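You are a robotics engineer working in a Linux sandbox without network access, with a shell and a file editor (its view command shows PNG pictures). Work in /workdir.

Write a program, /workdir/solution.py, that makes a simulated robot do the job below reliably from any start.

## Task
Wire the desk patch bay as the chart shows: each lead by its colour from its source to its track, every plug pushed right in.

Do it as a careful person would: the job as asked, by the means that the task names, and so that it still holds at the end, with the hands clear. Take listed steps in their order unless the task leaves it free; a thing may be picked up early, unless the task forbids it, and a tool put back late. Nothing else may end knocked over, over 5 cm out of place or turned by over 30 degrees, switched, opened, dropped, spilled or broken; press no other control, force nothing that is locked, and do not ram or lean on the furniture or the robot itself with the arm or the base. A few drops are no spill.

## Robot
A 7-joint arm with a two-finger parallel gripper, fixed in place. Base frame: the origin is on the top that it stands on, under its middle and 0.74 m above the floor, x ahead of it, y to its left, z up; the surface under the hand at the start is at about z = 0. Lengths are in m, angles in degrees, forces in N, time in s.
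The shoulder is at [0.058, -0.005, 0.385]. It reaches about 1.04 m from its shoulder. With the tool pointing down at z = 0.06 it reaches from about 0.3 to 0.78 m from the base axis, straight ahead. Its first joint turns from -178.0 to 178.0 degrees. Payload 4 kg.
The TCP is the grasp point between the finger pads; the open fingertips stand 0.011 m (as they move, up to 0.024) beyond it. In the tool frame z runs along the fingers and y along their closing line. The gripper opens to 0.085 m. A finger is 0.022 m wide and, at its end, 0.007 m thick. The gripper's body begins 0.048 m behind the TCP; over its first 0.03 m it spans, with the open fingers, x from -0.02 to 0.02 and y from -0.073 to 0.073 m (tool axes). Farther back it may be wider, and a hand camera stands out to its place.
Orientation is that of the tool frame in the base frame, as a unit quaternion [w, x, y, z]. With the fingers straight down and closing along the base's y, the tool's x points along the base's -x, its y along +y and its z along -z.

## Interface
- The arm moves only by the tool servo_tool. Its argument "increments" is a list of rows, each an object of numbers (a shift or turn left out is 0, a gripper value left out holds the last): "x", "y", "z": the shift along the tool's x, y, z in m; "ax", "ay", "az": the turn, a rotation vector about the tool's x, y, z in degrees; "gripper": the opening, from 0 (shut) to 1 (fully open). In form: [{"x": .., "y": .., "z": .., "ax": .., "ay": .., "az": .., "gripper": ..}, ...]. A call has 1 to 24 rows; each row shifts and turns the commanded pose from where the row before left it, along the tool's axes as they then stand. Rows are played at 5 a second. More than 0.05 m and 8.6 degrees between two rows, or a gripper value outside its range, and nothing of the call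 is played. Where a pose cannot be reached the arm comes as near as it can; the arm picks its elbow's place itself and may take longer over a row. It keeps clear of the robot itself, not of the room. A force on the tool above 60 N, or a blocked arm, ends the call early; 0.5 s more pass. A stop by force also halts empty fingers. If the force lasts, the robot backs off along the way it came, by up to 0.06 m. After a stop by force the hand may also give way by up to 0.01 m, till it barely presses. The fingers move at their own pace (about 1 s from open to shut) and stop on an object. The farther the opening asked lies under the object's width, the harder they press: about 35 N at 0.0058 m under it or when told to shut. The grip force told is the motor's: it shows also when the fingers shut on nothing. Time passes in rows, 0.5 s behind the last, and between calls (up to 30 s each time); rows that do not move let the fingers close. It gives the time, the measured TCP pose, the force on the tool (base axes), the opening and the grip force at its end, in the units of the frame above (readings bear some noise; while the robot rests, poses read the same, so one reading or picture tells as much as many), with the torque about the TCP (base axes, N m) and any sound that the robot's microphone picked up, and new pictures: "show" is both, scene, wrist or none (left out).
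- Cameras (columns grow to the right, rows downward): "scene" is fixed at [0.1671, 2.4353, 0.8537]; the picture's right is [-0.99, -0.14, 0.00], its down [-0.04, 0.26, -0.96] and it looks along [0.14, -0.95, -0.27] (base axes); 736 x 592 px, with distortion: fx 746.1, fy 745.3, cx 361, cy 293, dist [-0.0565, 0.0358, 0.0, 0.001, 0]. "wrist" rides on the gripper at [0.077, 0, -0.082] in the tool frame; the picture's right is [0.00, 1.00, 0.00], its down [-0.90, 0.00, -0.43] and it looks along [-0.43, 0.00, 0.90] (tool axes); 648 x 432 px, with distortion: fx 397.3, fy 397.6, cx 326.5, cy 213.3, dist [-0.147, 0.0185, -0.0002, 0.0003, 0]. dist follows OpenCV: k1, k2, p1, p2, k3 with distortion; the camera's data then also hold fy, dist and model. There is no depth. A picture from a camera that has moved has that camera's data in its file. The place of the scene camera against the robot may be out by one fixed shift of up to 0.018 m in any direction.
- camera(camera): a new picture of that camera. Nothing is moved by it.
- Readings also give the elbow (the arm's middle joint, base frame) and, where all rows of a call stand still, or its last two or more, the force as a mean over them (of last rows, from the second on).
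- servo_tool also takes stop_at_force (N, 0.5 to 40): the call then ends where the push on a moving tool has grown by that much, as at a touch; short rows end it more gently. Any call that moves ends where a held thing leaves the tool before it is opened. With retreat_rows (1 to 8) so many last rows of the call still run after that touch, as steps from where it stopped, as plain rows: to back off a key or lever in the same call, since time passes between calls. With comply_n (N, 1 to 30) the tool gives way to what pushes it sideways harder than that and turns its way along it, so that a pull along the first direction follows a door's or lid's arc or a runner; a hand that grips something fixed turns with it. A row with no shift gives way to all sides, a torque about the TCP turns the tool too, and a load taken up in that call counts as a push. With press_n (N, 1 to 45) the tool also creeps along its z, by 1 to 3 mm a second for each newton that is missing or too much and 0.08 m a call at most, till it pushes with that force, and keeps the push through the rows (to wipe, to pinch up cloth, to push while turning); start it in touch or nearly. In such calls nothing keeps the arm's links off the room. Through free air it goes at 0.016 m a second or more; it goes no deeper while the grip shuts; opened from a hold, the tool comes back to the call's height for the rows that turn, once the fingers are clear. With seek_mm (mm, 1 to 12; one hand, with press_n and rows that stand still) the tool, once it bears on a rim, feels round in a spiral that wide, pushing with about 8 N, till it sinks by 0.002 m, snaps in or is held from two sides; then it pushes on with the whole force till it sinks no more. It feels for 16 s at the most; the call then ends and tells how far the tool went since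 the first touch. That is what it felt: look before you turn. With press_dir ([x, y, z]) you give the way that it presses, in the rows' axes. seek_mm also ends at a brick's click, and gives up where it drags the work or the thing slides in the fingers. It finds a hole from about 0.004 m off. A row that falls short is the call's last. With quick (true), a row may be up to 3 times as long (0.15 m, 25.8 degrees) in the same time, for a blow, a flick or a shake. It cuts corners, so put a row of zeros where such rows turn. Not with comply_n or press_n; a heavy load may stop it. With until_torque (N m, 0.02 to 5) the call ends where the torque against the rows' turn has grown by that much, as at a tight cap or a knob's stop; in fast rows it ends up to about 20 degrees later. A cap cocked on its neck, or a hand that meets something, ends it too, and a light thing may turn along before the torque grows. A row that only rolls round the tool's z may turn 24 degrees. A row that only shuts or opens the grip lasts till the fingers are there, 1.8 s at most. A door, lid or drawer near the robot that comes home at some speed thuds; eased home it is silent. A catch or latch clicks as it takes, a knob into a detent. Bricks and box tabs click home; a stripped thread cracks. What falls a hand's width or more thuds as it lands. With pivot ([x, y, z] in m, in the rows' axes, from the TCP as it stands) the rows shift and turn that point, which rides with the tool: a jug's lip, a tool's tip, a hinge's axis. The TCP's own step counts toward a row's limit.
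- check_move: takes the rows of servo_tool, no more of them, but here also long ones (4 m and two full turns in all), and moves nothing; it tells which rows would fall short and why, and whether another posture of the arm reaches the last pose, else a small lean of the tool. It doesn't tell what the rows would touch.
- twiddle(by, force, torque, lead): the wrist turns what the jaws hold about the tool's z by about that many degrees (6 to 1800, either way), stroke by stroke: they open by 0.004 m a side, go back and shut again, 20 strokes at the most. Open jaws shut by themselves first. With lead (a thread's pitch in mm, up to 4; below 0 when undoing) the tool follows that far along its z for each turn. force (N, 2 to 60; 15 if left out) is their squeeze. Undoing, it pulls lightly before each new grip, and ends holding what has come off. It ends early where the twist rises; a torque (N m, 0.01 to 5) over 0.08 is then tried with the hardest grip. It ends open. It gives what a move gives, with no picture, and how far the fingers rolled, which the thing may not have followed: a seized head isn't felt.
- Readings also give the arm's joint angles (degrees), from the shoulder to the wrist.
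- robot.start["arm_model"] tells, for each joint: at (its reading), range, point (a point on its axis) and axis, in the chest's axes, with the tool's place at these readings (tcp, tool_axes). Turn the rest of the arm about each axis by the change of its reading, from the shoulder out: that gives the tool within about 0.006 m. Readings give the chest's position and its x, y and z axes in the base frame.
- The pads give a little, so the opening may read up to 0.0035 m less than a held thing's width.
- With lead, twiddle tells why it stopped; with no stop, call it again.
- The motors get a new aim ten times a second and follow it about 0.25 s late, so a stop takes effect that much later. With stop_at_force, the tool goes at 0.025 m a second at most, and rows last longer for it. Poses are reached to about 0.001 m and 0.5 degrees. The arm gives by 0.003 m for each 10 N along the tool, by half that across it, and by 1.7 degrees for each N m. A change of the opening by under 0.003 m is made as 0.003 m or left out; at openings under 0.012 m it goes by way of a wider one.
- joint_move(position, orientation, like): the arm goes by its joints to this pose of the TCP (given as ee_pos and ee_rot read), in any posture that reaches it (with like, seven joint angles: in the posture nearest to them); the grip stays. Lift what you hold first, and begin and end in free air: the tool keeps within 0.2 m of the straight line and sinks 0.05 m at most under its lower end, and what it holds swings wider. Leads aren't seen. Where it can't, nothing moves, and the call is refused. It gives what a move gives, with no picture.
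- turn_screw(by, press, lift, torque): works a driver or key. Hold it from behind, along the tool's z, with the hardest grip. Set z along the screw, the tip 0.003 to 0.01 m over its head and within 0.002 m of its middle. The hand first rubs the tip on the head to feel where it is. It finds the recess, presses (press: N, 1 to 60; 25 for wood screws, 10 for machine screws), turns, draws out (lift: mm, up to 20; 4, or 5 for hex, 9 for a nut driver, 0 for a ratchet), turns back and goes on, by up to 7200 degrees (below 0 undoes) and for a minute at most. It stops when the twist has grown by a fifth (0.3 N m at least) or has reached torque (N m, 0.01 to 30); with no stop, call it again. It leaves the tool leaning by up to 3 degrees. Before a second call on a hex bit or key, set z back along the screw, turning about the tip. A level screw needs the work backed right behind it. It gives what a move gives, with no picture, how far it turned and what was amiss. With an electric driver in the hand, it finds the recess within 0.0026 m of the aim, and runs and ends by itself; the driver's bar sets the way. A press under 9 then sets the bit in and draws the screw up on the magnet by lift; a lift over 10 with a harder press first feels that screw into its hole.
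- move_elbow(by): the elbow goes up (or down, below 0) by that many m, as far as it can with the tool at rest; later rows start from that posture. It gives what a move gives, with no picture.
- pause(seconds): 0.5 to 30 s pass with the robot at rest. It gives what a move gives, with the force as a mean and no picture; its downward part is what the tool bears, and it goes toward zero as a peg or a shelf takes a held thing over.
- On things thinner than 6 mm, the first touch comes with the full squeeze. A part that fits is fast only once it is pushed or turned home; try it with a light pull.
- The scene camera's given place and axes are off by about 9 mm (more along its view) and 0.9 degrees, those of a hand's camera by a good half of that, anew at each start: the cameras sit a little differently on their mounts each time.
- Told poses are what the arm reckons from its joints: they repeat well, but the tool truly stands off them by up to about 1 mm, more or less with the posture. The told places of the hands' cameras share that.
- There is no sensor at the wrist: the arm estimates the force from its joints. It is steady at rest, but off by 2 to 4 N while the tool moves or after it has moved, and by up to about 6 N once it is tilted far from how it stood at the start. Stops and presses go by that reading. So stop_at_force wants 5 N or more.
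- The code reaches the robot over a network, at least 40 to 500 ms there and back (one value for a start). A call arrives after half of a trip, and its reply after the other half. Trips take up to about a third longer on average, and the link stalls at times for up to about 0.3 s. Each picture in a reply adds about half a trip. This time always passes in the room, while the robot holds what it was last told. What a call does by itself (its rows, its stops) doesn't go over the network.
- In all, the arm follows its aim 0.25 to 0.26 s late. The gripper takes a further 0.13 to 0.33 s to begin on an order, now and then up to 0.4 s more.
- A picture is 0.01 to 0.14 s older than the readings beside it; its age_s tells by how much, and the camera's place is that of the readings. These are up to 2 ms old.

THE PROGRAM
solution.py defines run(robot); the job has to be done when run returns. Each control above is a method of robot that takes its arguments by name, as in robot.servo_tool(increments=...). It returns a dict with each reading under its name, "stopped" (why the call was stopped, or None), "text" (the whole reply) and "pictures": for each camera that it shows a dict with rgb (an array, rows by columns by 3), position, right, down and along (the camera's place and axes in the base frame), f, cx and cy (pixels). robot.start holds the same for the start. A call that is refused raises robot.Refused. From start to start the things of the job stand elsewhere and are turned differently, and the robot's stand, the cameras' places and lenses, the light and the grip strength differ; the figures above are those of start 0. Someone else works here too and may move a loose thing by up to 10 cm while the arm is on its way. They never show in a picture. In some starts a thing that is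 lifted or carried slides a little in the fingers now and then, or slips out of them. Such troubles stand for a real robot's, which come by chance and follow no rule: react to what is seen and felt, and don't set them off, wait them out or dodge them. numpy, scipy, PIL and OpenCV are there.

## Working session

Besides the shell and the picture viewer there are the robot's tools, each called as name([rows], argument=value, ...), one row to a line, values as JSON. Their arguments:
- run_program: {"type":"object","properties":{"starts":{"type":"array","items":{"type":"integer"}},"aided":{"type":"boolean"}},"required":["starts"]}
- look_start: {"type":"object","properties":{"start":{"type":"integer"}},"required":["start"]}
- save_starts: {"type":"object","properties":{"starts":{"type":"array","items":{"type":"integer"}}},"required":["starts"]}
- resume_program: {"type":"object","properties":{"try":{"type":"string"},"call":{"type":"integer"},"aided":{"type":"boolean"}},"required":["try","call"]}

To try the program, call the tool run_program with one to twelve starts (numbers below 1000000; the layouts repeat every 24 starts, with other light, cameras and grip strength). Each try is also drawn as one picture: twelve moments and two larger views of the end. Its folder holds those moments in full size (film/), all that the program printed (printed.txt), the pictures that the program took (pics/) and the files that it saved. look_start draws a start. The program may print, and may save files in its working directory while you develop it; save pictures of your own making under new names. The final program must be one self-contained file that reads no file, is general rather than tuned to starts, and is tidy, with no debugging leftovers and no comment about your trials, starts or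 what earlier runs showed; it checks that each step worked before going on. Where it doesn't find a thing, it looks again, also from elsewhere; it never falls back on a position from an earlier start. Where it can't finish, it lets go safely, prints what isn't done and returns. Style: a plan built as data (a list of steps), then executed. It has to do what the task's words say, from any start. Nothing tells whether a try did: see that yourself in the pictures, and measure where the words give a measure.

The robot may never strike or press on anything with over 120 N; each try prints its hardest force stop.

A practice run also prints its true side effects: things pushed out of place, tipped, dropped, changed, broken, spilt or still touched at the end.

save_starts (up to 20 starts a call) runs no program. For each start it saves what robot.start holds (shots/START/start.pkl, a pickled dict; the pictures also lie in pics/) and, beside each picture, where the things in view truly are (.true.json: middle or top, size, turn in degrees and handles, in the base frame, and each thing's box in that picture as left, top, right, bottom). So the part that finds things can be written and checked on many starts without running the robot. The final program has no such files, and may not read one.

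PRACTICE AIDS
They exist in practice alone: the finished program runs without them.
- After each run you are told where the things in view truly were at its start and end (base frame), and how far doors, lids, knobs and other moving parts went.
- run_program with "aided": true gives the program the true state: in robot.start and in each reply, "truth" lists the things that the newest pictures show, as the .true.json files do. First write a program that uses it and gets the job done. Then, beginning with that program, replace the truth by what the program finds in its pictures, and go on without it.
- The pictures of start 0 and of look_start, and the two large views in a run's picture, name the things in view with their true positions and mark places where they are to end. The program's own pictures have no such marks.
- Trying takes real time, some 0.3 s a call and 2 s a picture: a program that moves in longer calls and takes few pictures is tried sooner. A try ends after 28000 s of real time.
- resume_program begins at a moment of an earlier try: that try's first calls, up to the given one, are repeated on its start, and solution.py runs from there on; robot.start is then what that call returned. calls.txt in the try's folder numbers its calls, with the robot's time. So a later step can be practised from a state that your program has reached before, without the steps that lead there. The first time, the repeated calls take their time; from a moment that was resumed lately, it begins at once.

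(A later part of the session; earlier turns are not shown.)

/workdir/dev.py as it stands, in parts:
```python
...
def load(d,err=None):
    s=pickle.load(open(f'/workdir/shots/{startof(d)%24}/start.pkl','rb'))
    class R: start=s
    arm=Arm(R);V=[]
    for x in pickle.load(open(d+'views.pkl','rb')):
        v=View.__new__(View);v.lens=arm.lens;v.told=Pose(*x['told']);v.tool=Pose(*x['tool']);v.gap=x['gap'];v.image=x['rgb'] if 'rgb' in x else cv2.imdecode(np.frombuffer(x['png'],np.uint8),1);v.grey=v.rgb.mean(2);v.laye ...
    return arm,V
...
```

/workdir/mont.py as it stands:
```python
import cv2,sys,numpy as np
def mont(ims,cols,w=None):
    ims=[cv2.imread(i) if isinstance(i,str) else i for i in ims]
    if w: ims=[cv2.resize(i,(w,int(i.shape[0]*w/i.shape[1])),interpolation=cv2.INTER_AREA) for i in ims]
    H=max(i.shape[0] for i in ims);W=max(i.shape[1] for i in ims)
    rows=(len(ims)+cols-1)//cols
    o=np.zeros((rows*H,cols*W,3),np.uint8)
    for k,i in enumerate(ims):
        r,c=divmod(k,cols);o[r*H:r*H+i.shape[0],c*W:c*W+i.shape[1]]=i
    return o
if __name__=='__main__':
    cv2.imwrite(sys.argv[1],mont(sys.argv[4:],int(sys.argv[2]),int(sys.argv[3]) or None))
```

```bash
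cd /workdir && cat src/e_sight.py; sed -n 1,40p src/c_bay.py; cat trace.py ev.sh ed.py
```

```text
# ---------------------------------------------------------------- plugs and cables in pictures

# Distances along a plug, from the middle of its barrel toward its tip.
TIP, BARREL, BOOT = 0.0485, 0.0145, -0.0245
PLUG_RADIUS, SHAFT_RADIUS, CABLE_RADIUS = 0.0065, 0.0032, 0.0025
SHAFT = 0.03
# How far from a plug's middle the pieces of its cable are.
ALONG_CABLE = np.arange(1, 24) * 0.01 - BOOT
# Points round the barrel of a plug that is home, from its socket's mouth.
STANDING = np.array([heading(degrees) * PLUG_RADIUS + UP * z
                     for degrees in range(0, 360, 45) for z in (0.0, TIP + BARREL - SHAFT)])


class Plug:
    """The middle of a plug's barrel, and the way that its tip points."""

    def __init__(self, middle, way, score=1.0):
        self.middle, self.way, self.score = np.asarray(middle, float), unit(way), score

    def at(self, along):
        return self.middle + np.multiply.outer(along, self.way)

    def moved(self, pose):
        return Plug(pose.out(self.middle), pose.R @ self.way, self.score)


def ramp(x, low, high):
    return np.clip((x - low) / (high - low), 0.0, 1.0)


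def table_grey(views, bay):
    """The table's colour round the bay: the measure for white and for brightness."""
    grid = level_grid(bay, np.arange(-0.4, 0.4, 0.01), np.arange(-0.2, 0.15, 0.01), -BAY_HEIGHT)
    rgb = np.concatenate([sample(view.rgb, view.pixels(grid))[view.lens.holds(view.pixels(grid))]
                          for view in views])
    value = rgb.max(1)
    return np.median(rgb[value > 0.6 * np.percentile(value, 75)], 0).astype(np.float32)


class Sight:
    """Finds plugs and cables by their colour in any number of views."""

    # Spots of a plug's outline, as (along, across).
    INSIDE = list(itertools.product((-0.012, -0.006, 0.0, 0.006, 0.0125), (-0.005, 0.0, 0.005)))
    BESIDE = list(itertools.product((-0.01, 0.0, 0.01), (-0.0083, 0.0083)))
    AHEAD = [(0.0175, -0.003), (0.0175, 0.003), (0.027, -0.005), (0.027, 0.005)]
    ON_BOOT = [(-0.018, -0.0015), (-0.018, 0.0015), (-0.021, 0.0)]
    ON_CABLE = list(itertools.product((-0.029, -0.036), (-0.0025, 0.0, 0.0025)))
    SPOTS = np.array(INSIDE + BESIDE + AHEAD + ON_BOOT + ON_CABLE)
    PARTS = np.cumsum([len(INSIDE), len(BESIDE), len(AHEAD), len(ON_BOOT)])

    def __init__(self, bay, room, grey):
        self.bay, self.solids, self.pegs, self.grey = bay, room.solids, room.pegs, grey
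        self.random = np.random.default_rng(0)
        rise = np.linspace(-1, 1, 160)
        self.ways = heading(np.arange(160) * 137.5) * np.sqrt(1 - rise ** 2)[:, None] + np.outer(rise, UP)

    def shadow(self, view, things):
        """A mask of the pixels that these convex sets of points cover."""
        mask = np.zeros(view.grey.shape, np.uint8)
        for points in things:
            pixels = view.pixels(points)
            pixels = pixels[pixels[:, 0] > -1e3]
            if len(pixels) > 2:
                cv2.fillConvexPoly(mask, cv2.convexHull(np.int32(pixels)), 1)
        return cv2.dilate(mask, np.ones((5, 5), np.uint8))

    def layers(self, view, colour):
        """By pixel, as bytes: how well it has the colour, how dark it is, whether it tells anything."""
        if colour not in view.layers:
            rgb = cv2.GaussianBlur(view.rgb, (0, 0), 0.6) / self.grey
            hue, strength, value = cv2.split(cv2.cvtColor(rgb, cv2.COLOR_RGB2HSV))
            plain = np.float32((strength < 0.2) & (value > 0.5) & (value < 1.45))
            lighter = (value * (cv2.blur(plain, (71, 71)) + 0.02)
                       / (cv2.blur(plain * value, (71, 71)) + 0.02))
            hidden = [self.solids["chart"].edges(0.03)]
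            if colour in HUES:
                tint = (ramp(np.abs(wrap(hue - HUES[colour])), *((14, 8) if HUES[colour] < 90 else (40, 25)))
                        * ramp(strength, *((0.25, 0.65) if HUES[colour] < 90 else (0.18, 0.5))) * ramp(value, 0.04, 0.1))
            elif colour == "white":
                tint = ramp(lighter, 1.1, 1.45) * ramp(strength, 0.35, 0.25)
                hidden += [Box((-0.15, y, 0), (0.15, y + 0.016, 0), self.bay).edges(0.03)
                           for y in (-0.062, 0.046)]
                hidden += list(self.bay.out(SOCKETS.reshape(-1, 1, 3) + RING * heading(np.arange(0.0, 360.0, 45.0))))
            else:
                tint = (ramp(lighter, 1.35, 1.25) * ramp(strength, 0.25, 0.18)
                        * ramp(value, 0.25, 0.4))
            hidden += [view.tool.out(box.edges(0.012)) for box in hand_boxes(view.gap)[:8]]
            hidden += [peg[0] + STANDING for peg in self.pegs.values()]
            valid = 255 - 255 * self.shadow(view, hidden)
            layers = np.dstack([tint, ramp(lighter, 0.75, 0.45), np.ones_like(tint)])
            view.layers[colour] = np.uint8(layers * valid[..., None])
        return view.layers[colour]

    def read(self, view, colour, points):
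        """The layers at points; what the bay hides tells nothing."""
        values = sample(self.layers(view, colour), view.pixels(points)) / np.float32(255)
        return values * ~self.solids["bay"].hides(view.camera.p, points)[..., None]

    def scores(self, views, colour, middles, ways):
        """How well plugs at these places and ways match the views, from 0 to about 1."""
        total, weight = 0.0, 0.15
        for view in views:
            across = np.cross(ways, unit(middles - view.camera.p))
            side_on = ramp(np.linalg.norm(across, axis=1), 0.3, 0.75)
            points = (middles[:, None] + self.SPOTS[:, :1] * ways[:, None]
                      + self.SPOTS[:, 1:] * unit(across)[:, None])
            values = sample(self.layers(view, colour), view.pixels(points)) / np.float32(255)
            inside, beside, ahead, boot, cable = np.split(values, self.PARTS, 1)
            seen = inside[..., 2].mean(1) * ~self.solids["bay"].hides(view.camera.p, middles)
            barrel = inside[..., 0].sum(1) / np.maximum(inside[..., 2].sum(1), 1.0)
            ends = (boot[..., 1].mean(1) + cable[..., 0].reshape(-1, 2, 3).max(2).mean(1)
                    + 1 - ahead[..., 0].mean(1) - boot[..., 0].mean(1)) / 3
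            match = (barrel * (1 - 0.8 * beside[..., 0].mean(1))
                     * (side_on * (0.2 + 0.8 * ends) + (1 - side_on) * 0.6))
            total, weight = total + seen * match, weight + seen
        return total / weight

    def ground(self, points):
        return BAY_HEIGHT * (self.solids["bay"].distance(flat(points) + UP * 0.01) < 0)

    def refine(self, views, colour, plug, lying=False):
        """The best match near a plug, free in space or touching the table."""
        middle, way = plug.middle, plug.way
        for spread in 0.003 * 0.7 ** np.arange(7):
            middles = middle + self.random.normal(0, spread, (250, 3))
            ways = unit(way + self.random.normal(0, spread * 60, (250, 3)))
            if lying:
                slope = np.maximum(-ways[:, 2], 0.0)
                ways[:, 2] = -slope
                middles[:, 2] = np.maximum(PLUG_RADIUS + slope * (TIP - SHAFT), SHAFT_RADIUS + slope * (TIP - 0.003))
            scores = self.scores(views, colour, middles, unit(ways)) + 0.08 * lying * ways[:, 2]
            best = np.argsort(-scores)[:20]
            middle, way = middles[best].mean(0), unit(ways[best].mean(0))
        return Plug(middle, way, scores[best].mean())

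    def settle(self, views, colour, plug):
        """A refined plug, taken to touch the table unless the views say otherwise."""
        free = self.refine(views, colour, plug)
        if free.at(TIP)[2] > 0.03:
            return free
        lying = self.refine(views, colour, free, lying=True)
        level = self.refine(views, colour, Plug(plug.middle, flat(plug.way) + 1e-3), lying=True)
        lying = max(lying, level, key=lambda plug: plug.score)
        return lying if lying.score > 0.8 * free.score + 0.14 * (free.score > 0.7) else free

    def shows(self, view, colour, plug):
        return self.scores([view], colour, plug.middle[None], plug.way[None])[0] > 0.33

    def seeds(self, views, colour):
        """Places in space where the colour is as thick as a barrel."""
        heights = np.arange(PLUG_RADIUS, 0.2, 0.004)
        ball = np.concatenate([np.eye(3), -np.eye(3)]) * 0.004
        seeds = []
        for view in views:
            depth = cv2.distanceTransform(np.uint8(self.layers(view, colour)[..., 0] > 127), cv2.DIST_L2, 5)
            depth = cv2.GaussianBlur(depth, (0, 0), 1.5)
            peaks = np.argwhere((depth > 1.2) & (depth == ndimage.maximum_filter(depth, 9)))
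            for row, column in peaks:
                places = view.on_level([column, row], heights[:, None])
                radius = depth[row, column] * view.camera.into(places)[:, 2] / view.lens.focal[0]
                places = places[(radius > 0.0033) & (radius < 0.009)]
                if len(places):
                    values = sum(self.read(other, colour, places[:, None] + ball).mean(1) for other in views)
                    fill = values[:, 0] / (values[:, 2] + 0.15) - places[:, 2] / 2
                    seeds.append((fill.max(), places[fill.argmax()]))
        kept = []
        for fill, place in sorted(seeds, key=lambda seed: -seed[0]):
            if fill > 0.35 and all(np.linalg.norm(place - other) > 0.007 for other in kept):
                kept.append(place)
        return kept[:40]

    def plugs(self, views, colour, wanted=lambda place: True):
        """The plugs of a colour, the best match first."""
        guesses = []
        for seed in filter(wanted, self.seeds(views, colour)):
            ways = np.repeat(self.ways, 5, 0)
            middles = seed + ways * np.tile(np.linspace(-0.008, 0.008, 5), len(self.ways))[:, None]
            scores = self.scores(views, colour, middles, ways)
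            for along in (TIP, BOOT):
                ends = middles + ways * along
                scores -= 20 * np.maximum(self.ground(ends) - 0.004 - ends[:, 2], 0)
            guesses.append(Plug(middles[scores.argmax()], ways[scores.argmax()], scores.max()))
        found = []
        for guess in sorted(guesses, key=lambda plug: -plug.score)[:8]:
            if all(np.linalg.norm(guess.middle - plug.middle) > 0.012 for plug in found):
                found.append(self.settle(views, colour, guess))
        found = [plug for plug in found if plug.score > 0.42 and wanted(plug.middle)]
        return sorted(found, key=lambda plug: -plug.score)[:2]

    def bare(self, views, points, but=()):
        """Whether the bare table, or one of the leads `but`, shows at points in the latest view."""
        bare = np.zeros(points.shape[:-1], bool)
        for view in views:
            values = self.read(view, "table", points)
            free = values[..., 0] > 0.5
            for colour in but:
                free |= ndimage.maximum_filter(self.read(view, colour, points)[..., 0], 5) > 0.4
            bare = np.where(values[..., 2] > 0.99, free, bare)
        return bare

    def cable(self, views, colour):
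        """Points of a lead above and round the bay, where most of the views agree."""
        found = [np.zeros((0, 3))]
        for view in views:
            rows, columns = np.nonzero(self.layers(view, colour)[::2, ::2, 0] > 180)
            if len(rows):
                rays = unit(view.rays(2.0 * np.column_stack([columns, rows])))
                points = (view.camera.p + rays * np.arange(0.1, 0.6, 0.003)[:, None, None]).reshape(-1, 3)
                inside = Box((-0.33, -0.25, -BAY_HEIGHT), (0.33, 0.22, 0.22), self.bay).distance(points) < 0
                found.append(points[inside & (self.solids["bay"].distance(points) > 0)])
        points = np.concatenate(found)
        if len(points):
            values = np.array([self.read(view, colour, points) for view in views])
            agree = np.sum(values[..., 0] > 0.4, 0)
            points = points[(agree >= 3) & (agree >= np.sum(values[..., 2] > 0.5, 0) - 1)]
        _, first, counts = np.unique(np.floor(points / 0.008), axis=0, return_index=True, return_counts=True)
        return points[first[counts > 2]]

    def strand(self, views, colour, plug):
        """Pieces of the cable that leaves a plug, as plugs that point toward it; see ALONG_CABLE.

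        The score is the number of views that show the piece, less those that speak against it.
        """
        def agreement(points):
            return sum(self.read(view, colour, points) @ (2.0, 0.0, -1.0) for view in views)

        paths, totals = plug.at(BOOT + np.array([[0.01, 0.0]])), np.zeros(1)
        for _ in ALONG_CABLE:
            parents = np.arange(4000) % len(paths)
            ends, ways = paths[parents, -1], unit(paths[parents, -1] - paths[parents, -2])
            bends = self.random.normal(0, 0.28, ends.shape) * self.random.random((len(ends), 1)) ** 0.5
            points = ends + unit(ways + bends) * 0.01
            points[:, 2] = np.maximum(points[:, 2], self.ground(points) + CABLE_RADIUS)
            totals = (totals[parents] + (agreement(points) + agreement((points + ends) / 2)) / (2 * len(views))
                      - 0.5 * np.sum((unit(points - ends) - ways) ** 2, 1) - points[:, 2])
            best = np.argsort(-totals)[:150]
            paths, totals = np.concatenate([paths[parents[best]], points[best, None]], 1), totals[best]
        points = ndimage.gaussian_filter1d(paths[0], 0.7, axis=0, mode="nearest")
        return [Plug(*piece) for piece in zip(points[2:], -np.gradient(points, axis=0)[2:], agreement(points[2:]))]


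def edge_match(view, middles, ways):
    """By plug: how sharply the picture changes at the edges of its barrel, and of its shaft.

    The plugs stand upright in the picture. An edge that runs on beside the tip is not the tip's.
    """
    if "slopes" not in view.layers:
        image = cv2.GaussianBlur(np.log(view.rgb + 12), (0, 0), 0.8)
        slopes = [np.linalg.norm(np.gradient(image, axis=k), axis=2) for k in (0, 1)]
        view.layers["slopes"] = [np.float32(slope / (slope + 0.14)) for slope in slopes]
    level, steep = view.layers["slopes"]
    across = unit(np.cross(ways, middles - view.camera.p))
    frames = np.stack([ways, across, np.cross(ways, across)], 1)

    def sharp(slope, along, radius, degrees=(-90.0, 90.0)):
        spots = [(a, radius * np.sin(d), radius * np.cos(d))
                 for a, d in itertools.product(np.atleast_1d(along), np.radians(degrees))]
        return sample(slope, view.pixels(middles[:, None] + np.array(spots) @ frames)).mean(1)

    arc = np.linspace(-1, 1, 7)
    barrel = (sharp(level, BOOT, 0.0028, 35 * arc)
              + 3 * sharp(level, (-BARREL, BARREL, TIP - SHAFT), PLUG_RADIUS, 60 * arc)
              + sharp(steep, np.linspace(0.009, 0.018, 7), PLUG_RADIUS))
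    tip = (sharp(level, TIP - 0.001, 0.0027, 35 * arc) - 0.7 * sharp(level, TIP - 0.0005, 0.0048)
           + (sharp(steep, TIP - 0.0012, 0.0027) + sharp(steep, TIP - 0.0025, 0.0031)) / 2)
    return barrel, sharp(steep, np.linspace(0.022, 0.044, 7), SHAFT_RADIUS) + tip / 2


def in_hand(view, held, doubt):
    """The plug between the pads, in the tool's frame; doubt tells how far it may be from held."""
    frame = np.array([held.way, np.cross(held.way, [0.0, 1.0, 0.0]), [0.0, 1.0, 0.0]])
    usual = np.array([0.003, 0.002, 0.001, 0.07, 0.03]) * doubt

    def plugs(v):
        return held.middle + v[:, :3] @ frame, unit(held.way + v[:, 3:] @ frame[1:])

    def scores(v):
        middles, ways = plugs(v)
        match = sum(edge_match(view, view.tool.out(middles), ways @ view.tool.R.T))
        return match - np.log1p((v / usual) ** 2).sum(1) / 20

    best = np.array(list(itertools.product(np.arange(-0.02, 0.02, 0.0004), np.arange(-0.008, 0.0081, 0.002),
                                           [0.0], np.arange(-0.4, 0.41, 0.04), [0.0])))
    random = np.random.default_rng(0)
    for spread in 0.75 ** np.arange(10):
        best = best[np.argsort(-scores(best))[:40]]
        steps = random.normal(0, spread, (600, 5)) * [0.0003, 0.001, 0.0003, 0.02, 0.01]
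        best = np.concatenate([best, np.repeat(best, 15, 0) + steps])
    best = best[[scores(best).argmax()]]
    return Plug(*(part[0] for part in plugs(best)), scores(best)[0])


def stands_proud(view, mouth):
    """How far the plug between the fingers stands out of its socket, by a picture from the side."""
    shifts = level_grid(Pose(mouth, axes(np.cross(UP, view.tool.R[:, 1]), UP)),
                        np.arange(-0.003, SHAFT, 0.0002), np.arange(-0.002, 0.0021, 0.0005)).reshape(-1, 3)
    match = edge_match(view, shifts + UP * (TIP - SHAFT), np.tile(-UP, (len(shifts), 1)))[0]
    return shifts[match.argmax(), 2] - mouth[2]

# ---------------------------------------------------------------- the patch bay

BAY_HEIGHT = 0.045
PITCH = 0.048
ROW_GAP = 0.064
RING = 0.0097
TRACK, SOURCE = 0, 1
SOCKETS = np.array([[((column - 2.5) * PITCH, (row - 0.5) * ROW_GAP, 0.0) for column in range(6)]
                    for row in (TRACK, SOURCE)])


def level_frame(origin, degrees):
    return Pose(origin, axes(UP, heading(degrees)))


def find_rings(view):
    """Places where a bright ring on a dark ground lies at the bay's height."""
    below = view.on_level(view.lens.centre, BAY_HEIGHT)
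    ticks = np.arange(-0.5, 0.5, 0.0015)
    grid = level_grid(level_frame(below, 0.0), ticks, ticks)
    shade = np.log(sample(view.grey, view.pixels(grid)) + 10)

    def around(radius):
        return np.array([ndimage.shift(shade, offset[:2] * radius / 0.0015, order=1, mode="nearest")
                         for offset in heading(np.arange(0.0, 360.0, 30.0))])

    score = np.sort(around(0.0065), 0)[1] - np.sort(around(0.0125), 0)[-4]
    score = cv2.GaussianBlur(score, (0, 0), 0.8)
    return grid[(score > 0.3) & (score == ndimage.maximum_filter(score, 11))]


def find_bay(view):
    """The bay's frame if the picture shows its sockets (it may be turned end for end), or None."""
    rings = find_rings(view)
    model = SOCKETS.reshape(-1, 3)
    best, most = None, 7
    for a, b in itertools.combinations(rings, 2):
        columns = round(np.linalg.norm(b - a) / PITCH)
        if not 2 <= columns <= 5 or abs(np.linalg.norm(b - a) / columns / PITCH - 1) > 0.06:

# ---- development tracing
import pickle,time,traceback,functools
LOG=open('log.txt','w')
np.set_printoptions(precision=4,suppress=True,linewidth=170)
STATE={'t':0,'calls':0,'truth':[]}
def log(*a): print('%6.1f #%d'%(STATE['t'],STATE['calls']),*a,file=LOG,flush=True)
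VIEWS=[]
def short(x):
    if isinstance(x,Plug): return 'Plug(%s %s %.2f)'%(np.round(x.middle,4),np.round(x.way,2),x.score)
    if isinstance(x,Grip): return 'Grip(%s a%d%s c%.1f %s)'%('cable%d'%(x.reach*100) if x.reach else '',x.angle,'f'*x.flip,x.cost,short(x.plug))
    if isinstance(x,Pose): return 'Pose(%s z%s)'%(np.round(x.p,3),np.round(x.R[:,2],2))
    if isinstance(x,View): return 'V%d'%x.number
    if isinstance(x,(list,tuple)): return '['+', '.join(short(y) for y in x[:3])+(' ..%d'%len(x) if len(x)>3 else '')+']'
    if isinstance(x,np.ndarray): return str(np.round(x,3))
    if isinstance(x,float): return '%.4g'%x
    return str(x)[:80]
def hook(cls,name,after=None,before=True):
    f=getattr(cls,name)
    @functools.wraps(f)
    def g(self,*a,**k):
        if before: log('>',name,*map(short,a),k or '')
        t=time.process_time()
        try: r=f(self,*a,**k)
        except Halted as e:
            if not hasattr(e,'told'):
                e.told=1;log('!',name,e);dump()
            raise
        if after: after(self,r,a,time.process_time()-t)
        return r
    setattr(cls,name,g)
def pdir(t):
    s=np.sin(np.radians(t['tilt']));return heading(np.float64(t['yaw']-90))*s-UP*np.cos(np.radians(t['tilt']))
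def err(p,colour):
    T=[t for t in STATE['truth'] if t['name']==colour+' plug']
    if not T: return ''
    t=min(T,key=lambda t:np.linalg.norm(p.at(.012)-t['centre']))
    return 'err %s tilt %d/%d'%(np.round((p.at(.012)-t['centre'])*1000,1),between(p.way,-UP),t['tilt'])
def dump():
    j=STATE.get('job')
    if not j or not j.planner: return
    h=j.holding
    pickle.dump(dict(pose=(j.arm.pose.p,j.arm.pose.R),gap=j.arm.gap,angles=j.arm.angles,pegs=j.room.pegs,cords=j.room.cords,tethers=j.room.tethers,taken=j.planner.taken,nviews=len(VIEWS),wiring=j.wiring,
        holding=h and (h[0],h[1].held.middle,h[1].held.way)),open('state%d.pkl'%STATE['calls'],'wb'))
_init=Job.__init__
def __init(s,r): _init(s,r);STATE['job']=s
Job.__init__=__init
class Spy:
    def __init__(s,r): s.r=r;s.Refused=r.Refused;s.start=r.start
    def __getattr__(s,n):
        f=getattr(s.r,n)
        def g(**k):
            STATE['calls']+=1
            try: r=f(**k)
            except s.Refused as e: log('REFUSED',n,str(e)[:300]);raise
            STATE['t']=r.get('time_s',STATE['t']);STATE['reply']=r
            if r.get('truth'): STATE['truth']=r['truth']
            if r.get('stopped'): log('STOP',r['stopped'][:70],r['ee_pos'],r['wrist_force'])
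            if r.get('sound'): log('SOUND',r['sound'])
            if n=='check_move' and 'every row is in reach' not in r['text']: log('check:',r['text'][:110].replace('\n',' '))
            if n=='joint_move': log('joint_move',r['joint angles'])
            return r
        return g
def _look(self,v,a,t): v.number=len(VIEWS);VIEWS.append(dict(told=(v.told.p,v.told.R),tool=(v.tool.p,v.tool.R),gap=v.gap,truth=[t for t in STATE['truth'] if 'plug' in t['name'] or 'lead' in t['name']],png=cv2.imencode('.png',v.image)[1].tobytes()));log('view',len(VIEWS)-1,np.round(v.camera.p,2))
hook(Arm,'look',_look,False)
for n in ('first_end','second_end','fetch','take','insert','find_the_bay','read_the_chart','survey_the_table','put_down','straighten','make_room','mend','comb'): hook(Job,n)
hook(Job,'measure_the_bay',lambda s,r,a,t:log('bay',s.bay.p,bearing(s.bay.R[:,0]),s.arm.lens.mount.p,s.wiring))
hook(Job,'press',lambda s,r,a,t:log('pressed',a,s.arm.pose.p,s.arm.force,s.arm.gap),False)
hook(Job,'checked',lambda s,r,a,t:log('checked',r and short(r.plug),err(r.plug,a[0]) if r and r.radius>.004 else ''),False)
hook(Sight,'plugs',lambda s,r,a,t:log('plugs',a[1],[short(p)+err(p,a[1]) for p in r]),False)
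HELD=[]
def _held(s,r,a,t):
    c=s.holding[0];w=r.moved(s.arm.pose);log('in hand',short(r),s.arm.gap,err(w,c))
    HELD.append((len(VIEWS)-1,c,r.middle,r.way,[t for t in STATE['truth'] if t['name']==c+' plug']))
hook(Job,'measure_held',_held,False)
def mir(s,v): return v@s.bay.R*[s.planner.side,1,1]
def _found(s,r,a,t):
    o=[]
    for p in r[0]:
        c=mir(s,p.middle-flat(s.bay.p));o.append('(%.3f %.3f %.3f h%d)'%(*c,bearing(mir(s,p.way))%360))
        if s.plugged(a[0]): c=mir(s,p.middle-flat(s.planner.mouth(s.ends(a[0])[0])));o.append('r%d D%d'%(np.linalg.norm(c[:2])*1000,bearing(c)%360))
    log('found',a[0],*o)
hook(Job,'find',_found,False)
TRACKS=[]
_follow=Arm.follow
def follow(s,path,*a,**k):
    q=s.angles.copy();p0=s.pose;r=_follow(s,path,*a,**k);TRACKS.append((q,[(p.p,p.R) for p in [p0,*path]],s.angles.copy(),r))
    if not r: log('fell short',s.angles)
    return r
Arm.follow=follow
_sp=stands_proud
def stands_proud(v,m):
    r=_sp(v,m);T=[t for t in STATE['truth'] if t['name'].endswith('plug') and np.linalg.norm(flat(t['centre']-m))<.01]
    log('proud %.1f'%(r*1000),[t['centre'][2] for t in T]);return r
deg=lambda s,v:round(bearing(v@s.bay.R*[s.side,1,1])%360)
hook(Planner,'to_second',lambda s,r,a,t:len(a)>3 or log('to second',[(round(float(x[0]),1),x[1].angle,round(bearing(x[2]@s.bay.R*[s.side,1,1])%360),round(float(x[3][3].p[2]),2)) for x in r],'%.1fs'%t),False)
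hook(Room,'travel',lambda s,r,a,t:r or log('travel failed',short(a[0])),False)
hook(Planner,'to_first',lambda s,r,a,t:len(a)<3 or log('to first',a[1],[(round(float(x[0]),1),deg(s,x[1].middle-flat(s.mouth(a[0][0]))),deg(s,x[2]),int(x[3][4].p[2]*1000)) for x in r],'%.1fs'%t),False)
hook(Planner,'lanes',lambda s,r,a,t:log('lanes',len(r),short(r[:1]),'%.1fs'%t),False)
hook(Planner,'any_grips',lambda s,r,a,t:log('any grips',len(a[1]),short(r),'%.1fs'%t),False)
hook(Sight,'cable',lambda s,r,a,t:CORDS.append((a[1],r,[v.number for v in a[0]])),False)
CORDS=[]
hook(Job,'trace',lambda s,r,a,t:log('traced',[(''.join(str(int(np.clip(q.score+.5,0,9))) for q in S),int(sum(wrap(bearing(b.way)-bearing(a.way)) for a,b in zip(S[6:],S[7:])))) for S in r]),False)
hook(Job,'survey_the_cables',lambda s,r,a,t:dump(),False)
_run=run
def run(robot):
    try: _run(Spy(robot))
    except Exception: log(traceback.format_exc()[-300:])
    finally:
        pickle.dump(TRACKS,open('tracks.pkl','wb'))
        pickle.dump((CORDS,HELD),open('cords.pkl','wb'))
        pickle.dump(VIEWS,open('views.pkl','wb'))
#!/bin/bash
# one line per step: failures only
for s in "$@"; do f=$(ls -d runs/*_start$s/log.txt | tail -1); echo == $f
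python3 - $f <<'P'
import sys,re
out=[];last=None
for l in open(sys.argv[1]):
    m=re.match(r' *([\d.]+) #(\d+) (.*)',l)
    if not m:
        if 'Error' in l or 'line' in l: out.append('\n'+l.strip()[:150])
        continue
    n,t=m[2],m[3]
    if re.match(r'> (first_end|second_end|mend)',t): w=t.split();out.append('\n#%s %s %s:'%(n,w[1][0:3],w[2]))
    elif re.match(r'> (fetch|straighten|nudge|pull|sweep|comb)',t): out.append(' '+t.split()[1])
    elif t[0]=="!" and len(t.split())>2:
        msg=t.split(' ',2)[2][:70]
        out.append(' [#%s %s]'%(n,msg))
    elif t.startswith('STOP') and 'force on the tool changed' in t: out.append(' seek')
    elif t.startswith('STOP') and 'it sank' not in t: out.append(' STOP#%s(%s)'%(n,t.split(':',1)[-1][1:40]))
    elif t.startswith('found') and ' D' in t: out.append(' '+re.sub(r'.* h(\d+)\) r(\d+) D(\d+).*',r'r\2D\3h\1',t))
    elif t.startswith('joint_move'): out.append('' if out[-1] in (' J','') else ' J')
    elif t.startswith('> take') and 'cable' in t: out.append(' c'+re.search(r'cable(\d+)',t)[1])
    elif t.startswith('SOUND'): out.append(' '+t[:40])
    elif t.startswith('proud'): out.append(' p'+t.split()[1])
seen=set()
for line in ''.join(out).split('\n'):
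    k=re.sub(r'#\d+|red|yellow|green|blue|white|orange','',line)
    if '[' in k and k in seen: continue
    seen.add(k)
    if line: print(line)
P
done
def sub(f,a,b,n=1):
    f='/workdir/src/'+f;s=open(f).read();assert a in s,(f,a);open(f,'w').write(s.replace(a,b,n))
def span(f,a,b,new):
    f='/workdir/src/'+f;s=open(f).read();i=s.index(a);j=s.index(b,i) if b else len(s);open(f,'w').write(s[:i]+new+s[j:])
```

```bash
cd /workdir && cat tw.py && python3 tw.py 035 037 2>&1 | cut -c1-150 | head -80; python3 -c "import numba" ; python3 -c "import mujoco"; which gcc cc g++ clang
```

```text
# twist statistics: per finished lead
import glob,re,pickle,sys,numpy as np
from core import wrap,bearing,heading
rows=[]
for d in sorted(sum([glob.glob(f'runs/{r}_start*/') for r in sys.argv[1:]],[])):
    try: V=pickle.load(open(d+'views.pkl','rb'))
    except: continue
    L=open(d+'log.txt').read().split('\n');bay=None;cur={};pend=None
    for l in L:
        m=re.search(r'bay \[\s*(\S+)\s+(\S+)\s+\S+\s*\] (\S+)',l)
        if m and bay is None: bp=np.array([float(m[1]),float(m[2]),0]);by=float(m[3]);side=np.sign((np.array([.06,0,0])-bp)@heading(np.float64(by)));bay=1;mir=lambda a:int(round((a-by) if side>0 else 180-(a-by))%360)
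        m=re.search(r'> (first_end|second_end) (\w+)',l)
        if m: c=m[2];kind=m[1];cur.setdefault(c,{'f':[],'s':[],'st':0})
        if '> straighten' in l: cur[c]['st']+=1
        m=re.search(r'found .* h(\d+)\) r(\d+) D(\d+)',l)
        if m: cur[c]['rest']=m[2],m[3],m[1]
        m=re.search(r'> insert \[(\d), (\d)\] \[\s*(\S+)\s+(\S+)',l)
        if m:
            cur[c]['f'].append(mir(np.degrees(np.arctan2(float(m[4]),float(m[3])))));cur[c]['s'].append(('T','S')[int(m[1])]+str(int(m[2]) if side>0 else 5-int(m[2])))
            if kind=='second_end': pend=c;seen=[]
        m=re.search(r'view (\d+) \[.* (\S+)\s*\]',l)
        if m and pend and float(m[2])>.27:
            seen+=V[int(m[1])]['truth'];n=cur[pend].get('n',0)+1;cur[pend]['n']=n
            if n==4:
                lead=[t for t in seen if t['name']==pend+' patch lead'];P={tuple(np.round(t['centre'][:2],2)):t for t in seen if t['name']==pend+' plug' and t['tilt']<5}
                P=sorted(P.values(),key=lambda t:-side*((np.array(t['centre'])-bp)@heading(np.float64(by))))
                x=cur[pend];rows.append((x['s'][0],'%s %-6s %s f%s st%d rest%s yaw%s top %s mid %s'%(d[5:-1].ljust(12),pend,x['s'],x['f'],x['st'],x.get('rest'),[mir(t['yaw']) for t in P],lead and lead[0]['top_z'],lead and lead[0]['centre'][2])));pend=None
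for k,r in sorted(rows): print(r.replace("'",""))
035_start0   yellow [S1, T0] f[260, 90] st0 rest(208, 249, 295) yaw[170, 315] top 0.193 mid 0.146
035_start1   white  [S1, T0] f[245, 75] st7 rest(225, 255, 271) yaw[333, 106] top 0.117 mid 0.091
035_start10  white  [S1, T0] f[250, 90] st0 rest(183, 279, 317) yaw[339, 134] top 0.231 mid 0.163
035_start2   white  [S1, T0] f[260, 90] st0 rest(219, 273, 302) yaw[350, 138] top 0.23 mid 0.162
035_start7   yellow [S1, T0] f[260, 90] st0 rest(192, 281, 318) yaw[168, 316] top 0.229 mid 0.163
035_start8   yellow [S1, T0] f[255, 90] st1 rest(220, 274, 302) yaw[163, 316] top 0.226 mid 0.162
037_start12  yellow [S1, T0] f[265, 90] st0 rest(200, 284, 336) yaw[174, 316] top 0.213 mid 0.155
037_start13  yellow [S1, T0] f[245, 90] st1 rest(195, 265, 317) yaw[155, 316] top 0.202 mid 0.15
037_start15  yellow [S1, T0] f[235, 90] st0 rest(203, 242, 290) yaw[145, 89] top 0.199 mid 0.147
037_start18  white  [S1, T0] f[260, 90] st1 rest(222, 285, 312) yaw[347, 144] top 0.233 mid 0.164
037_start6   yellow [S1, T0] f[255, 90] st1 rest(192, 274, 328) yaw[165, 322] top 0.207 mid 0.153
037_start9   white  [S1, T0] f[245, 90] st0 rest(194, 269, 306) yaw[335, 135] top 0.232 mid 0.163
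035_start0   blue   [S3, T1] f[270, 95] st0 rest(206, 299, 271) yaw[302, 50] top 0.14 mid 0.116
035_start1   green  [S3, T1] f[265, 75] st1 rest(225, 284, 309) yaw[353, 121] top 0.116 mid 0.097
035_start10  green  [S3, T1] f[260, 90] st0 rest(200, 278, 310) yaw[349, 155] top 0.212 mid 0.156
035_start7   blue   [S3, T1] f[270, 80] st7 rest(233, 276, 290) yaw[179, 307] top 0.116 mid 0.084
035_start8   blue   [S3, T1] f[270, 80] st3 rest(223, 286, 305) yaw[177, 306] top 0.117 mid 0.101
037_start12  blue   [S3, T1] f[245, 80] st0 rest(168, 237, 279) yaw[64, 14] top 0.229 mid 0.163
037_start13  blue   [S3, T1] f[255, 80] st0 rest(101, 271, 132) yaw[74, 52] top 0.146 mid 0.113
037_start15  blue   [S3, T1] f[265, 90] st0 rest(221, 290, 314) yaw[174, 316] top 0.114 mid 0.078
037_start18  green  [S3, T1] f[255, 100] st0 rest(212, 270, 297) yaw[344, 173] top 0.226 mid 0.161
037_start6   blue   [S3, T1] f[265, 90] st0 rest(235, 276, 302) yaw[175, 315] top 0.121 mid 0.085
037_start9   green  [S3, T1] f[255, 90] st1 rest(209, 267, 297) yaw[344, 147] top 0.227 mid 0.161
035_start0   orange [S5, T3] f[260, 100] st17 rest(224, 275, 241) yaw[] top 0.12 mid 0.085
035_start1   red    [S5, T3] f[260, 110] st0 rest(218, 282, 305) yaw[349, 165] top 0.126 mid 0.092
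035_start10  red    [S5, T3] f[270, 90] st0 rest(212, 285, 313) yaw[358, 135] top 0.115 mid 0.093
035_start2   red    [S5, T3] f[270, 80] st5 rest(157, 262, 234) yaw[181, 306] top 0.114 mid 0.102
035_start7   orange [S5, T3] f[260, 85] st0 rest(163, 317, 345) yaw[169, 337] top 0.217 mid 0.156
035_start8   orange [S5, T3] f[280, 100] st0 rest(120, 276, 326) yaw[186] top 0.191 mid 0.145
037_start12  orange [S5, T3] f[235, 100] st1 rest(160, 271, 262) yaw[] top 0.141 mid 0.117
037_start13  orange [S5, T3] f[235, 95] st0 rest(211, 259, 268) yaw[] top 0.221 mid 0.158
037_start15  orange [S5, T3] f[245, 100] st0 rest(182, 262, 254) yaw[] top 0.152 mid 0.122
037_start18  red    [S5, T3] f[265, 85] st0 rest(250, 273, 295) yaw[355, 129] top 0.117 mid 0.091
037_start6   orange [S5, T3] f[265, 90] st0 rest(230, 279, 301) yaw[] top 0.124 mid 0.09
037_start9   red    [S5, T3] f[265, 80] st0 rest(224, 281, 306) yaw[355, 125] top 0.115 mid 0.093
035_start0   red    [T2, S0] f[230, 265] st0 rest(225, 228, 197) yaw[141, 220] top 0.195 mid 0.149
035_start1   orange [T2, S0] f[245, 250] st0 rest(222, 254, 229) yaw[] top 0.19 mid 0.148
035_start10  orange [T2, S0] f[230, 255] st0 rest(65, 252, 311) yaw[120] top 0.209 mid 0.152
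035_start2   orange [T2, S0] f[230, 260] st0 rest(204, 223, 174) yaw[] top 0.174 mid 0.139
035_start7   red    [T2, S0] f[230, 270] st0 rest(212, 216, 184) yaw[141, 224] top 0.197 mid 0.149
035_start8   red    [T2, S0] f[230, 265] st0 rest(213, 222, 194) yaw[141, 214] top 0.193 mid 0.148
037_start12  red    [T2, S0] f[230, 270] st0 rest(234, 241, 214) yaw[140, 225] top 0.211 mid 0.155
037_start13  red    [T2, S0] f[225, 270] st0 rest(157, 169, 113) yaw[139, 184] top 0.187 mid 0.145
037_start15  red    [T2, S0] f[230, 260] st0 rest(91, 151, 68) yaw[139, 213] top 0.192 mid 0.148
037_start18  orange [T2, T2, S0] f[250, 245, 260] st5 rest(73, 265, 40) yaw[] top 0.113 mid 0.08
037_start6   red    [T2, S0] f[235, 265] st0 rest(202, 227, 193) yaw[146, 218] top 0.202 mid 0.152
037_start9   orange [T2, S0] f[250, 255] st0 rest(103, 253, 284) yaw[] top 0.118 mid 0.089
035_start0   green  [T4, S2] f[210, 270] st2 rest(241, 254, 242) yaw[120, 242] top 0.138 mid 0.123
035_start1   blue   [T4, S2] f[240, 270] st0 rest(227, 267, 244) yaw[331, 88] top 0.151 mid 0.126
035_start10  blue   [T4, S2] f[225, 275] st0 rest(236, 242, 214) yaw[315, 42] top 0.177 mid 0.143
035_start7   green  [T4, S2] f[230, 270] st0 rest(92, 264, 324) yaw[139, 182] top 0.162 mid 0.136
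037_start12  green  [T4, S2] f[255, 235] st0 rest(209, 243, 211) yaw[165, 190] top 0.2 mid 0.151
037_start13  green  [T4, S2] f[235, 265] st0 rest(75, 295, 358) yaw[324, 44] top 0.178 mid 0.144
037_start15  green  [T4, S2] f[240, 270] st0 rest(122, 283, 322) yaw[307, 2] top 0.158 mid 0.137
037_start18  blue   [T4, S2] f[235, 275] st1 rest(263, 266, 258) yaw[324, 102] top 0.123 mid 0.106
037_start6   green  [T4, S2] f[240, 270] st1 rest(120, 217, 131) yaw[151, 225] top 0.213 mid 0.153
037_start9   blue   [T4, S2] f[235, 265] st0 rest(245, 275, 262) yaw[322, 33] top 0.186 mid 0.147
035_start0   white  [T5, S4] f[240, 260] st11 rest(250, 222, 228) yaw[151, 351] top 0.184 mid 0.136
035_start1   yellow [T5, S4] f[250, 260] st0 rest(114, 267, 243) yaw[339, 204] top 0.184 mid 0.138
035_start10  yellow [T5, S4] f[200, 270] st1 rest(243, 254, 245) yaw[291, 45] top 0.142 mid 0.124
035_start2   yellow [T5, S4] f[205, 270] st2 rest(234, 226, 203) yaw[298] top 0.113 mid 0.05
035_start7   white  [T5, S4] f[205, 260] st5 rest(132, 303, 347) yaw[295, 259] top 0.179 mid 0.14
037_start12  white  [T5, S4] f[255, 255] st4 rest(228, 234, 211) yaw[169, 209] top 0.222 mid 0.158
037_start13  white  [T5, S4] f[200, 265] st19 rest(233, 231, 228) yaw[113, 265] top 0.166 mid 0.135
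037_start15  white  [T5, S4] f[270, 270] st1 rest(236, 255, 233) yaw[182, 225] top 0.137 mid 0.12
037_start18  yellow [T5, S4] f[205, 270] st3 rest(239, 273, 256) yaw[295, 46] top 0.128 mid 0.116
037_start6   white  [T5, S4] f[270, 270] st0 rest(232, 269, 250) yaw[182, 224] top 0.225 mid 0.159
037_start9   yellow [T5, S4] f[200, 265] st0 rest(240, 265, 229) yaw[290, 40] top 0.136 mid 0.118Traceback (most recent call last):
  File "<string>", line 1, in <module>
    import numba
ModuleNotFoundError: No module named 'numba'
which: no gcc in (/usr/local/sbin:/usr/local/bin:/usr/sbin:/usr/bin:/sbin:/bin)
which: no cc in (/usr/local/sbin:/usr/local/bin:/usr/sbin:/usr/bin:/sbin:/bin)
which: no g++ in (/usr/local/sbin:/usr/local/bin:/usr/sbin:/usr/bin:/sbin:/bin)
which: no clang in (/usr/local/sbin:/usr/local/bin:/usr/sbin:/usr/bin:/sbin:/bin)
```

```bash
cd /workdir && python3 -c "import mujoco; print(mujoco.__version__)"; python3 -m pip list 2>/dev/null | head -50; python3 - <<'P'
import pickle,json,glob
f=sorted(glob.glob('shots/0/pics/*.true.json')+glob.glob('shots/0/*.true.json'))
print(f)
T=json.load(open(f[0]))
T=T if isinstance(T,list) else T.get('things',T)
for t in T:
    if 'lead' in t['name'] or 'red plug' in t['name']: print({k:v for k,v in t.items() if k!='box'})
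P
```

```text
3.10.0
['shots/0/pics/000_scene.true.json', 'shots/0/pics/000_wrist.true.json']
{'name': 'red patch lead', 'centre': [0.79, -0.105, 0.003], 'corners': [[0.84, -0.149, 0.003], [0.763, -0.025, 0.006], [0.726, -0.05, 0.006], [0.806, -0.171, 0.003]], 'top_z': 0.006}
{'name': 'red plug', 'centre': [0.743, 0.003, 0.006], 'size': [0.013, 0.013, 0.073], 'yaw': -146.0, 'tilt': 90, 'foot_top_z': [0.0, 0.013]}
{'name': 'red plug', 'centre': [0.706, -0.022, 0.006], 'size': [0.013, 0.013, 0.073], 'yaw': -146.0, 'tilt': 90, 'foot_top_z': [0.0, 0.013]}
{'name': 'yellow patch lead', 'centre': [0.29, -0.167, 0.003], 'corners': [[0.322, -0.082, 0.006], [0.281, -0.101, 0.006], [0.251, -0.224, 0.003], [0.285, -0.227, 0.003]], 'top_z': 0.006}
{'name': 'green patch lead', 'centre': [0.95, -0.222, 0.003], 'corners': [[0.989, -0.278, 0.003], [0.943, -0.138, 0.006], [0.901, -0.154, 0.006], [0.951, -0.288, 0.003]], 'top_z': 0.006}
{'name': 'blue patch lead', 'centre': [0.184, -0.148, 0.003], 'corners': [[0.221, -0.204, 0.003], [0.188, -0.064, 0.006], [0.144, -0.074, 0.006], [0.184, -0.213, 0.003]], 'top_z': 0.006}
{'name': 'white patch lead', 'centre': [0.134, -0.256, 0.004], 'corners': [[0.168, -0.179, 0.008], [0.125, -0.171, 0.006], [0.104, -0.313, 0.003], [0.142, -0.323, 0.003]], 'top_z': 0.008}
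{'name': 'orange patch lead', 'centre': [0.654, -0.148, 0.003], 'corners': [[0.704, -0.196, 0.003], [0.644, -0.082, 0.006], [0.6, -0.075, 0.007], [0.672, -0.207, 0.003]], 'top_z': 0.007}
```

```bash
cd /workdir && cat dev.py | head -40; python3 - <<'P'
# dangling samples: truth at the in-hand picture before laying
import pickle,re,glob,numpy as np
np.set_printoptions(precision=3,suppress=True,linewidth=200)
n=0
for d in sorted(glob.glob('runs/037_start*/')):
    try: V=pickle.load(open(d+'views.pkl','rb'));C,H=pickle.load(open(d+'cords.pkl','rb'))
    except Exception as e: continue
    for k,c,m,w,T in H:
        v=V[k]
        if v['tool'][0][2]>0.3 and len(T)==2 and n<8:
            L=[t for t in v['truth'] if t['name']==c+' patch lead']
            p,R=v['tool'];n+=1
            print(d[5:],c,'held',p+R@m,R@w,[(t['centre'],t['yaw'],t['tilt']) for t in T],L and L[0]['corners'])
P
```

```text
from core import *
import pickle,glob,os,time
from mont import mont
np.set_printoptions(precision=4,suppress=True,linewidth=170)
def lastrun(k=-1): return sorted(glob.glob('/workdir/runs/*/'))[k]
def startof(d): return int(d.rstrip('/').split('start')[-1].split('_')[0])
def load(d,err=None):
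    s=pickle.load(open(f'/workdir/shots/{startof(d)%24}/start.pkl','rb'))
    class R: start=s
    arm=Arm(R);V=[]
    for x in pickle.load(open(d+'views.pkl','rb')):
        v=View.__new__(View);v.lens=arm.lens;v.told=Pose(*x['told']);v.tool=Pose(*x['tool']);v.gap=x['gap'];v.image=x['rgb'] if 'rgb' in x else cv2.imdecode(np.frombuffer(x['png'],np.uint8),1);v.grey=v.rgb.mean(2);v.layers={};V.append(v)
    return arm,V
def tri(vs,px):
    A=np.zeros((3,3));b=np.zeros(3)
    for v,p in zip(vs,px):
        r=unit(v.rays(np.array(p,float)));M=np.eye(3)-np.outer(r,r);A+=M;b+=M@v.camera.p
    return np.linalg.solve(A,b)
def bgr(v): return v.rgb[...,::-1].astype(np.uint8).copy()
def world(d,first=3):
    """rebuilds calibration, sight, planner from a run's views"""
    arm,V=load(d)
    import re
    L=open(d+'log.txt').read()
    idx=lambda name:int(re.search(r'view (\d+)',L[L.index('> '+name):]).group(1))
    a,b=idx('measure_the_bay'),idx('survey_the_table')
    fr=[f for f in map(find_bay,V[:a]) if f][0]
    fr=facing_front(calibrate(arm.lens,V[:a],fr)[0],V[:a])
    ch=find_chart(V[a-1],fr)
    if not ch or not read_chart(V[a-1],ch[1],table_grey(V[:a],fr)): fr=Pose(fr.p,turn(UP,180)@fr.R);ch=find_chart(V[a-1],fr);print('flipped',d)
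    grey=table_grey(V[:a],fr)
    fr,n=calibrate(arm.lens,V[a:b],fr)
    room=Room(arm);room.solids.update(chart_solids(ch[0]));room.add_bay(fr)
    sight=Sight(fr,room,grey);room.front=-fr.R[:,1]
    return arm,V,room,sight,Planner(room,sight)
def lastof(s,pre=''): return sorted(glob.glob(f'/workdir/runs/{pre}*_start{s}/'))[-1]
def state(d,n):
    arm,V,room,sight,pl=world(d)
    S=pickle.load(open(d+'state%d.pkl'%n,'rb'))
    arm.pose=Pose(*S['pose']);arm.gap=S['gap'];arm.angles=S['angles'];room.pegs.update(S['pegs']);room.tethers=S['tethers'];room.cords=S['cords'];pl.taken=S['taken']
037_start12/ yellow held [0.041 0.375 0.354] [-0.354 -0.606 -0.712] [([0.034, 0.446, 0.07], -176.0, 7), ([0.038, 0.366, 0.346], 4.0, 44)] [[0.091, 0.444, 0.243], [0.038, 0.447, 0.104], [0.051, 0.386, 0.371], [0.092, 0.44, 0.274]]
037_start12/ red held [-0.031  0.443  0.354] [-0.618  0.336 -0.711] [([-0.038, 0.448, 0.346], -153.0, 45), ([0.013, 0.35, 0.073], 32.0, 8)] [[-0.017, 0.437, 0.371], [-0.017, 0.437, 0.371], [0.017, 0.352, 0.107], [0.059, 0.395, 0.245]]
037_start12/ green held [-0.032  0.348  0.353] [-0.637  0.393 -0.663] [([-0.04, 0.354, 0.345], -153.0, 47), ([0.014, 0.269, 0.068], 27.0, 7)] [[-0.018, 0.341, 0.369], [-0.018, 0.341, 0.369], [0.018, 0.269, 0.102], [0.058, 0.306, 0.255]]
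037_start12/ white held [-0.022  0.352  0.355] [-0.548  0.388 -0.741] [([-0.028, 0.357, 0.346], -163.0, 42), ([-0.022, 0.265, 0.08], -7.0, 9)] [[-0.01, 0.344, 0.372], [-0.016, 0.265, 0.114], [0.047, 0.273, 0.264], [0.0, 0.334, 0.383]]
037_start12/ blue held [0.034 0.387 0.353] [-0.535 -0.454 -0.712] [([0.075, 0.449, 0.084], -156.0, 12), ([0.029, 0.381, 0.345], -89.0, 44)] [[0.131, 0.46, 0.271], [0.047, 0.396, 0.369], [0.047, 0.396, 0.369], [0.131, 0.459, 0.264]]
037_start13/ yellow held [0.034 0.487 0.354] [-0.555 -0.505 -0.661] [([0.084, 0.568, 0.082], 124.0, 29), ([0.028, 0.48, 0.347], -16.0, 47)] [[0.089, 0.561, 0.163], [0.046, 0.496, 0.371], [0.112, 0.508, 0.274], [0.113, 0.513, 0.249]]
037_start13/ red held [0.003 0.551 0.354] [-0.477  0.544 -0.69 ] [([-0.001, 0.558, 0.346], -173.0, 45), ([0.023, 0.463, 0.07], 13.0, 6)] [[0.015, 0.541, 0.371], [0.015, 0.541, 0.371], [0.027, 0.462, 0.104], [0.077, 0.483, 0.252]]
037_start13/ blue held [0.041 0.349 0.354] [-0.386 -0.586 -0.713] [([0.076, 0.373, 0.105], -126.0, 4), ([0.037, 0.341, 0.346], -57.0, 44)] [[0.068, 0.378, 0.384], [0.051, 0.36, 0.371], [0.118, 0.342, 0.323], [0.128, 0.383, 0.286]]
```

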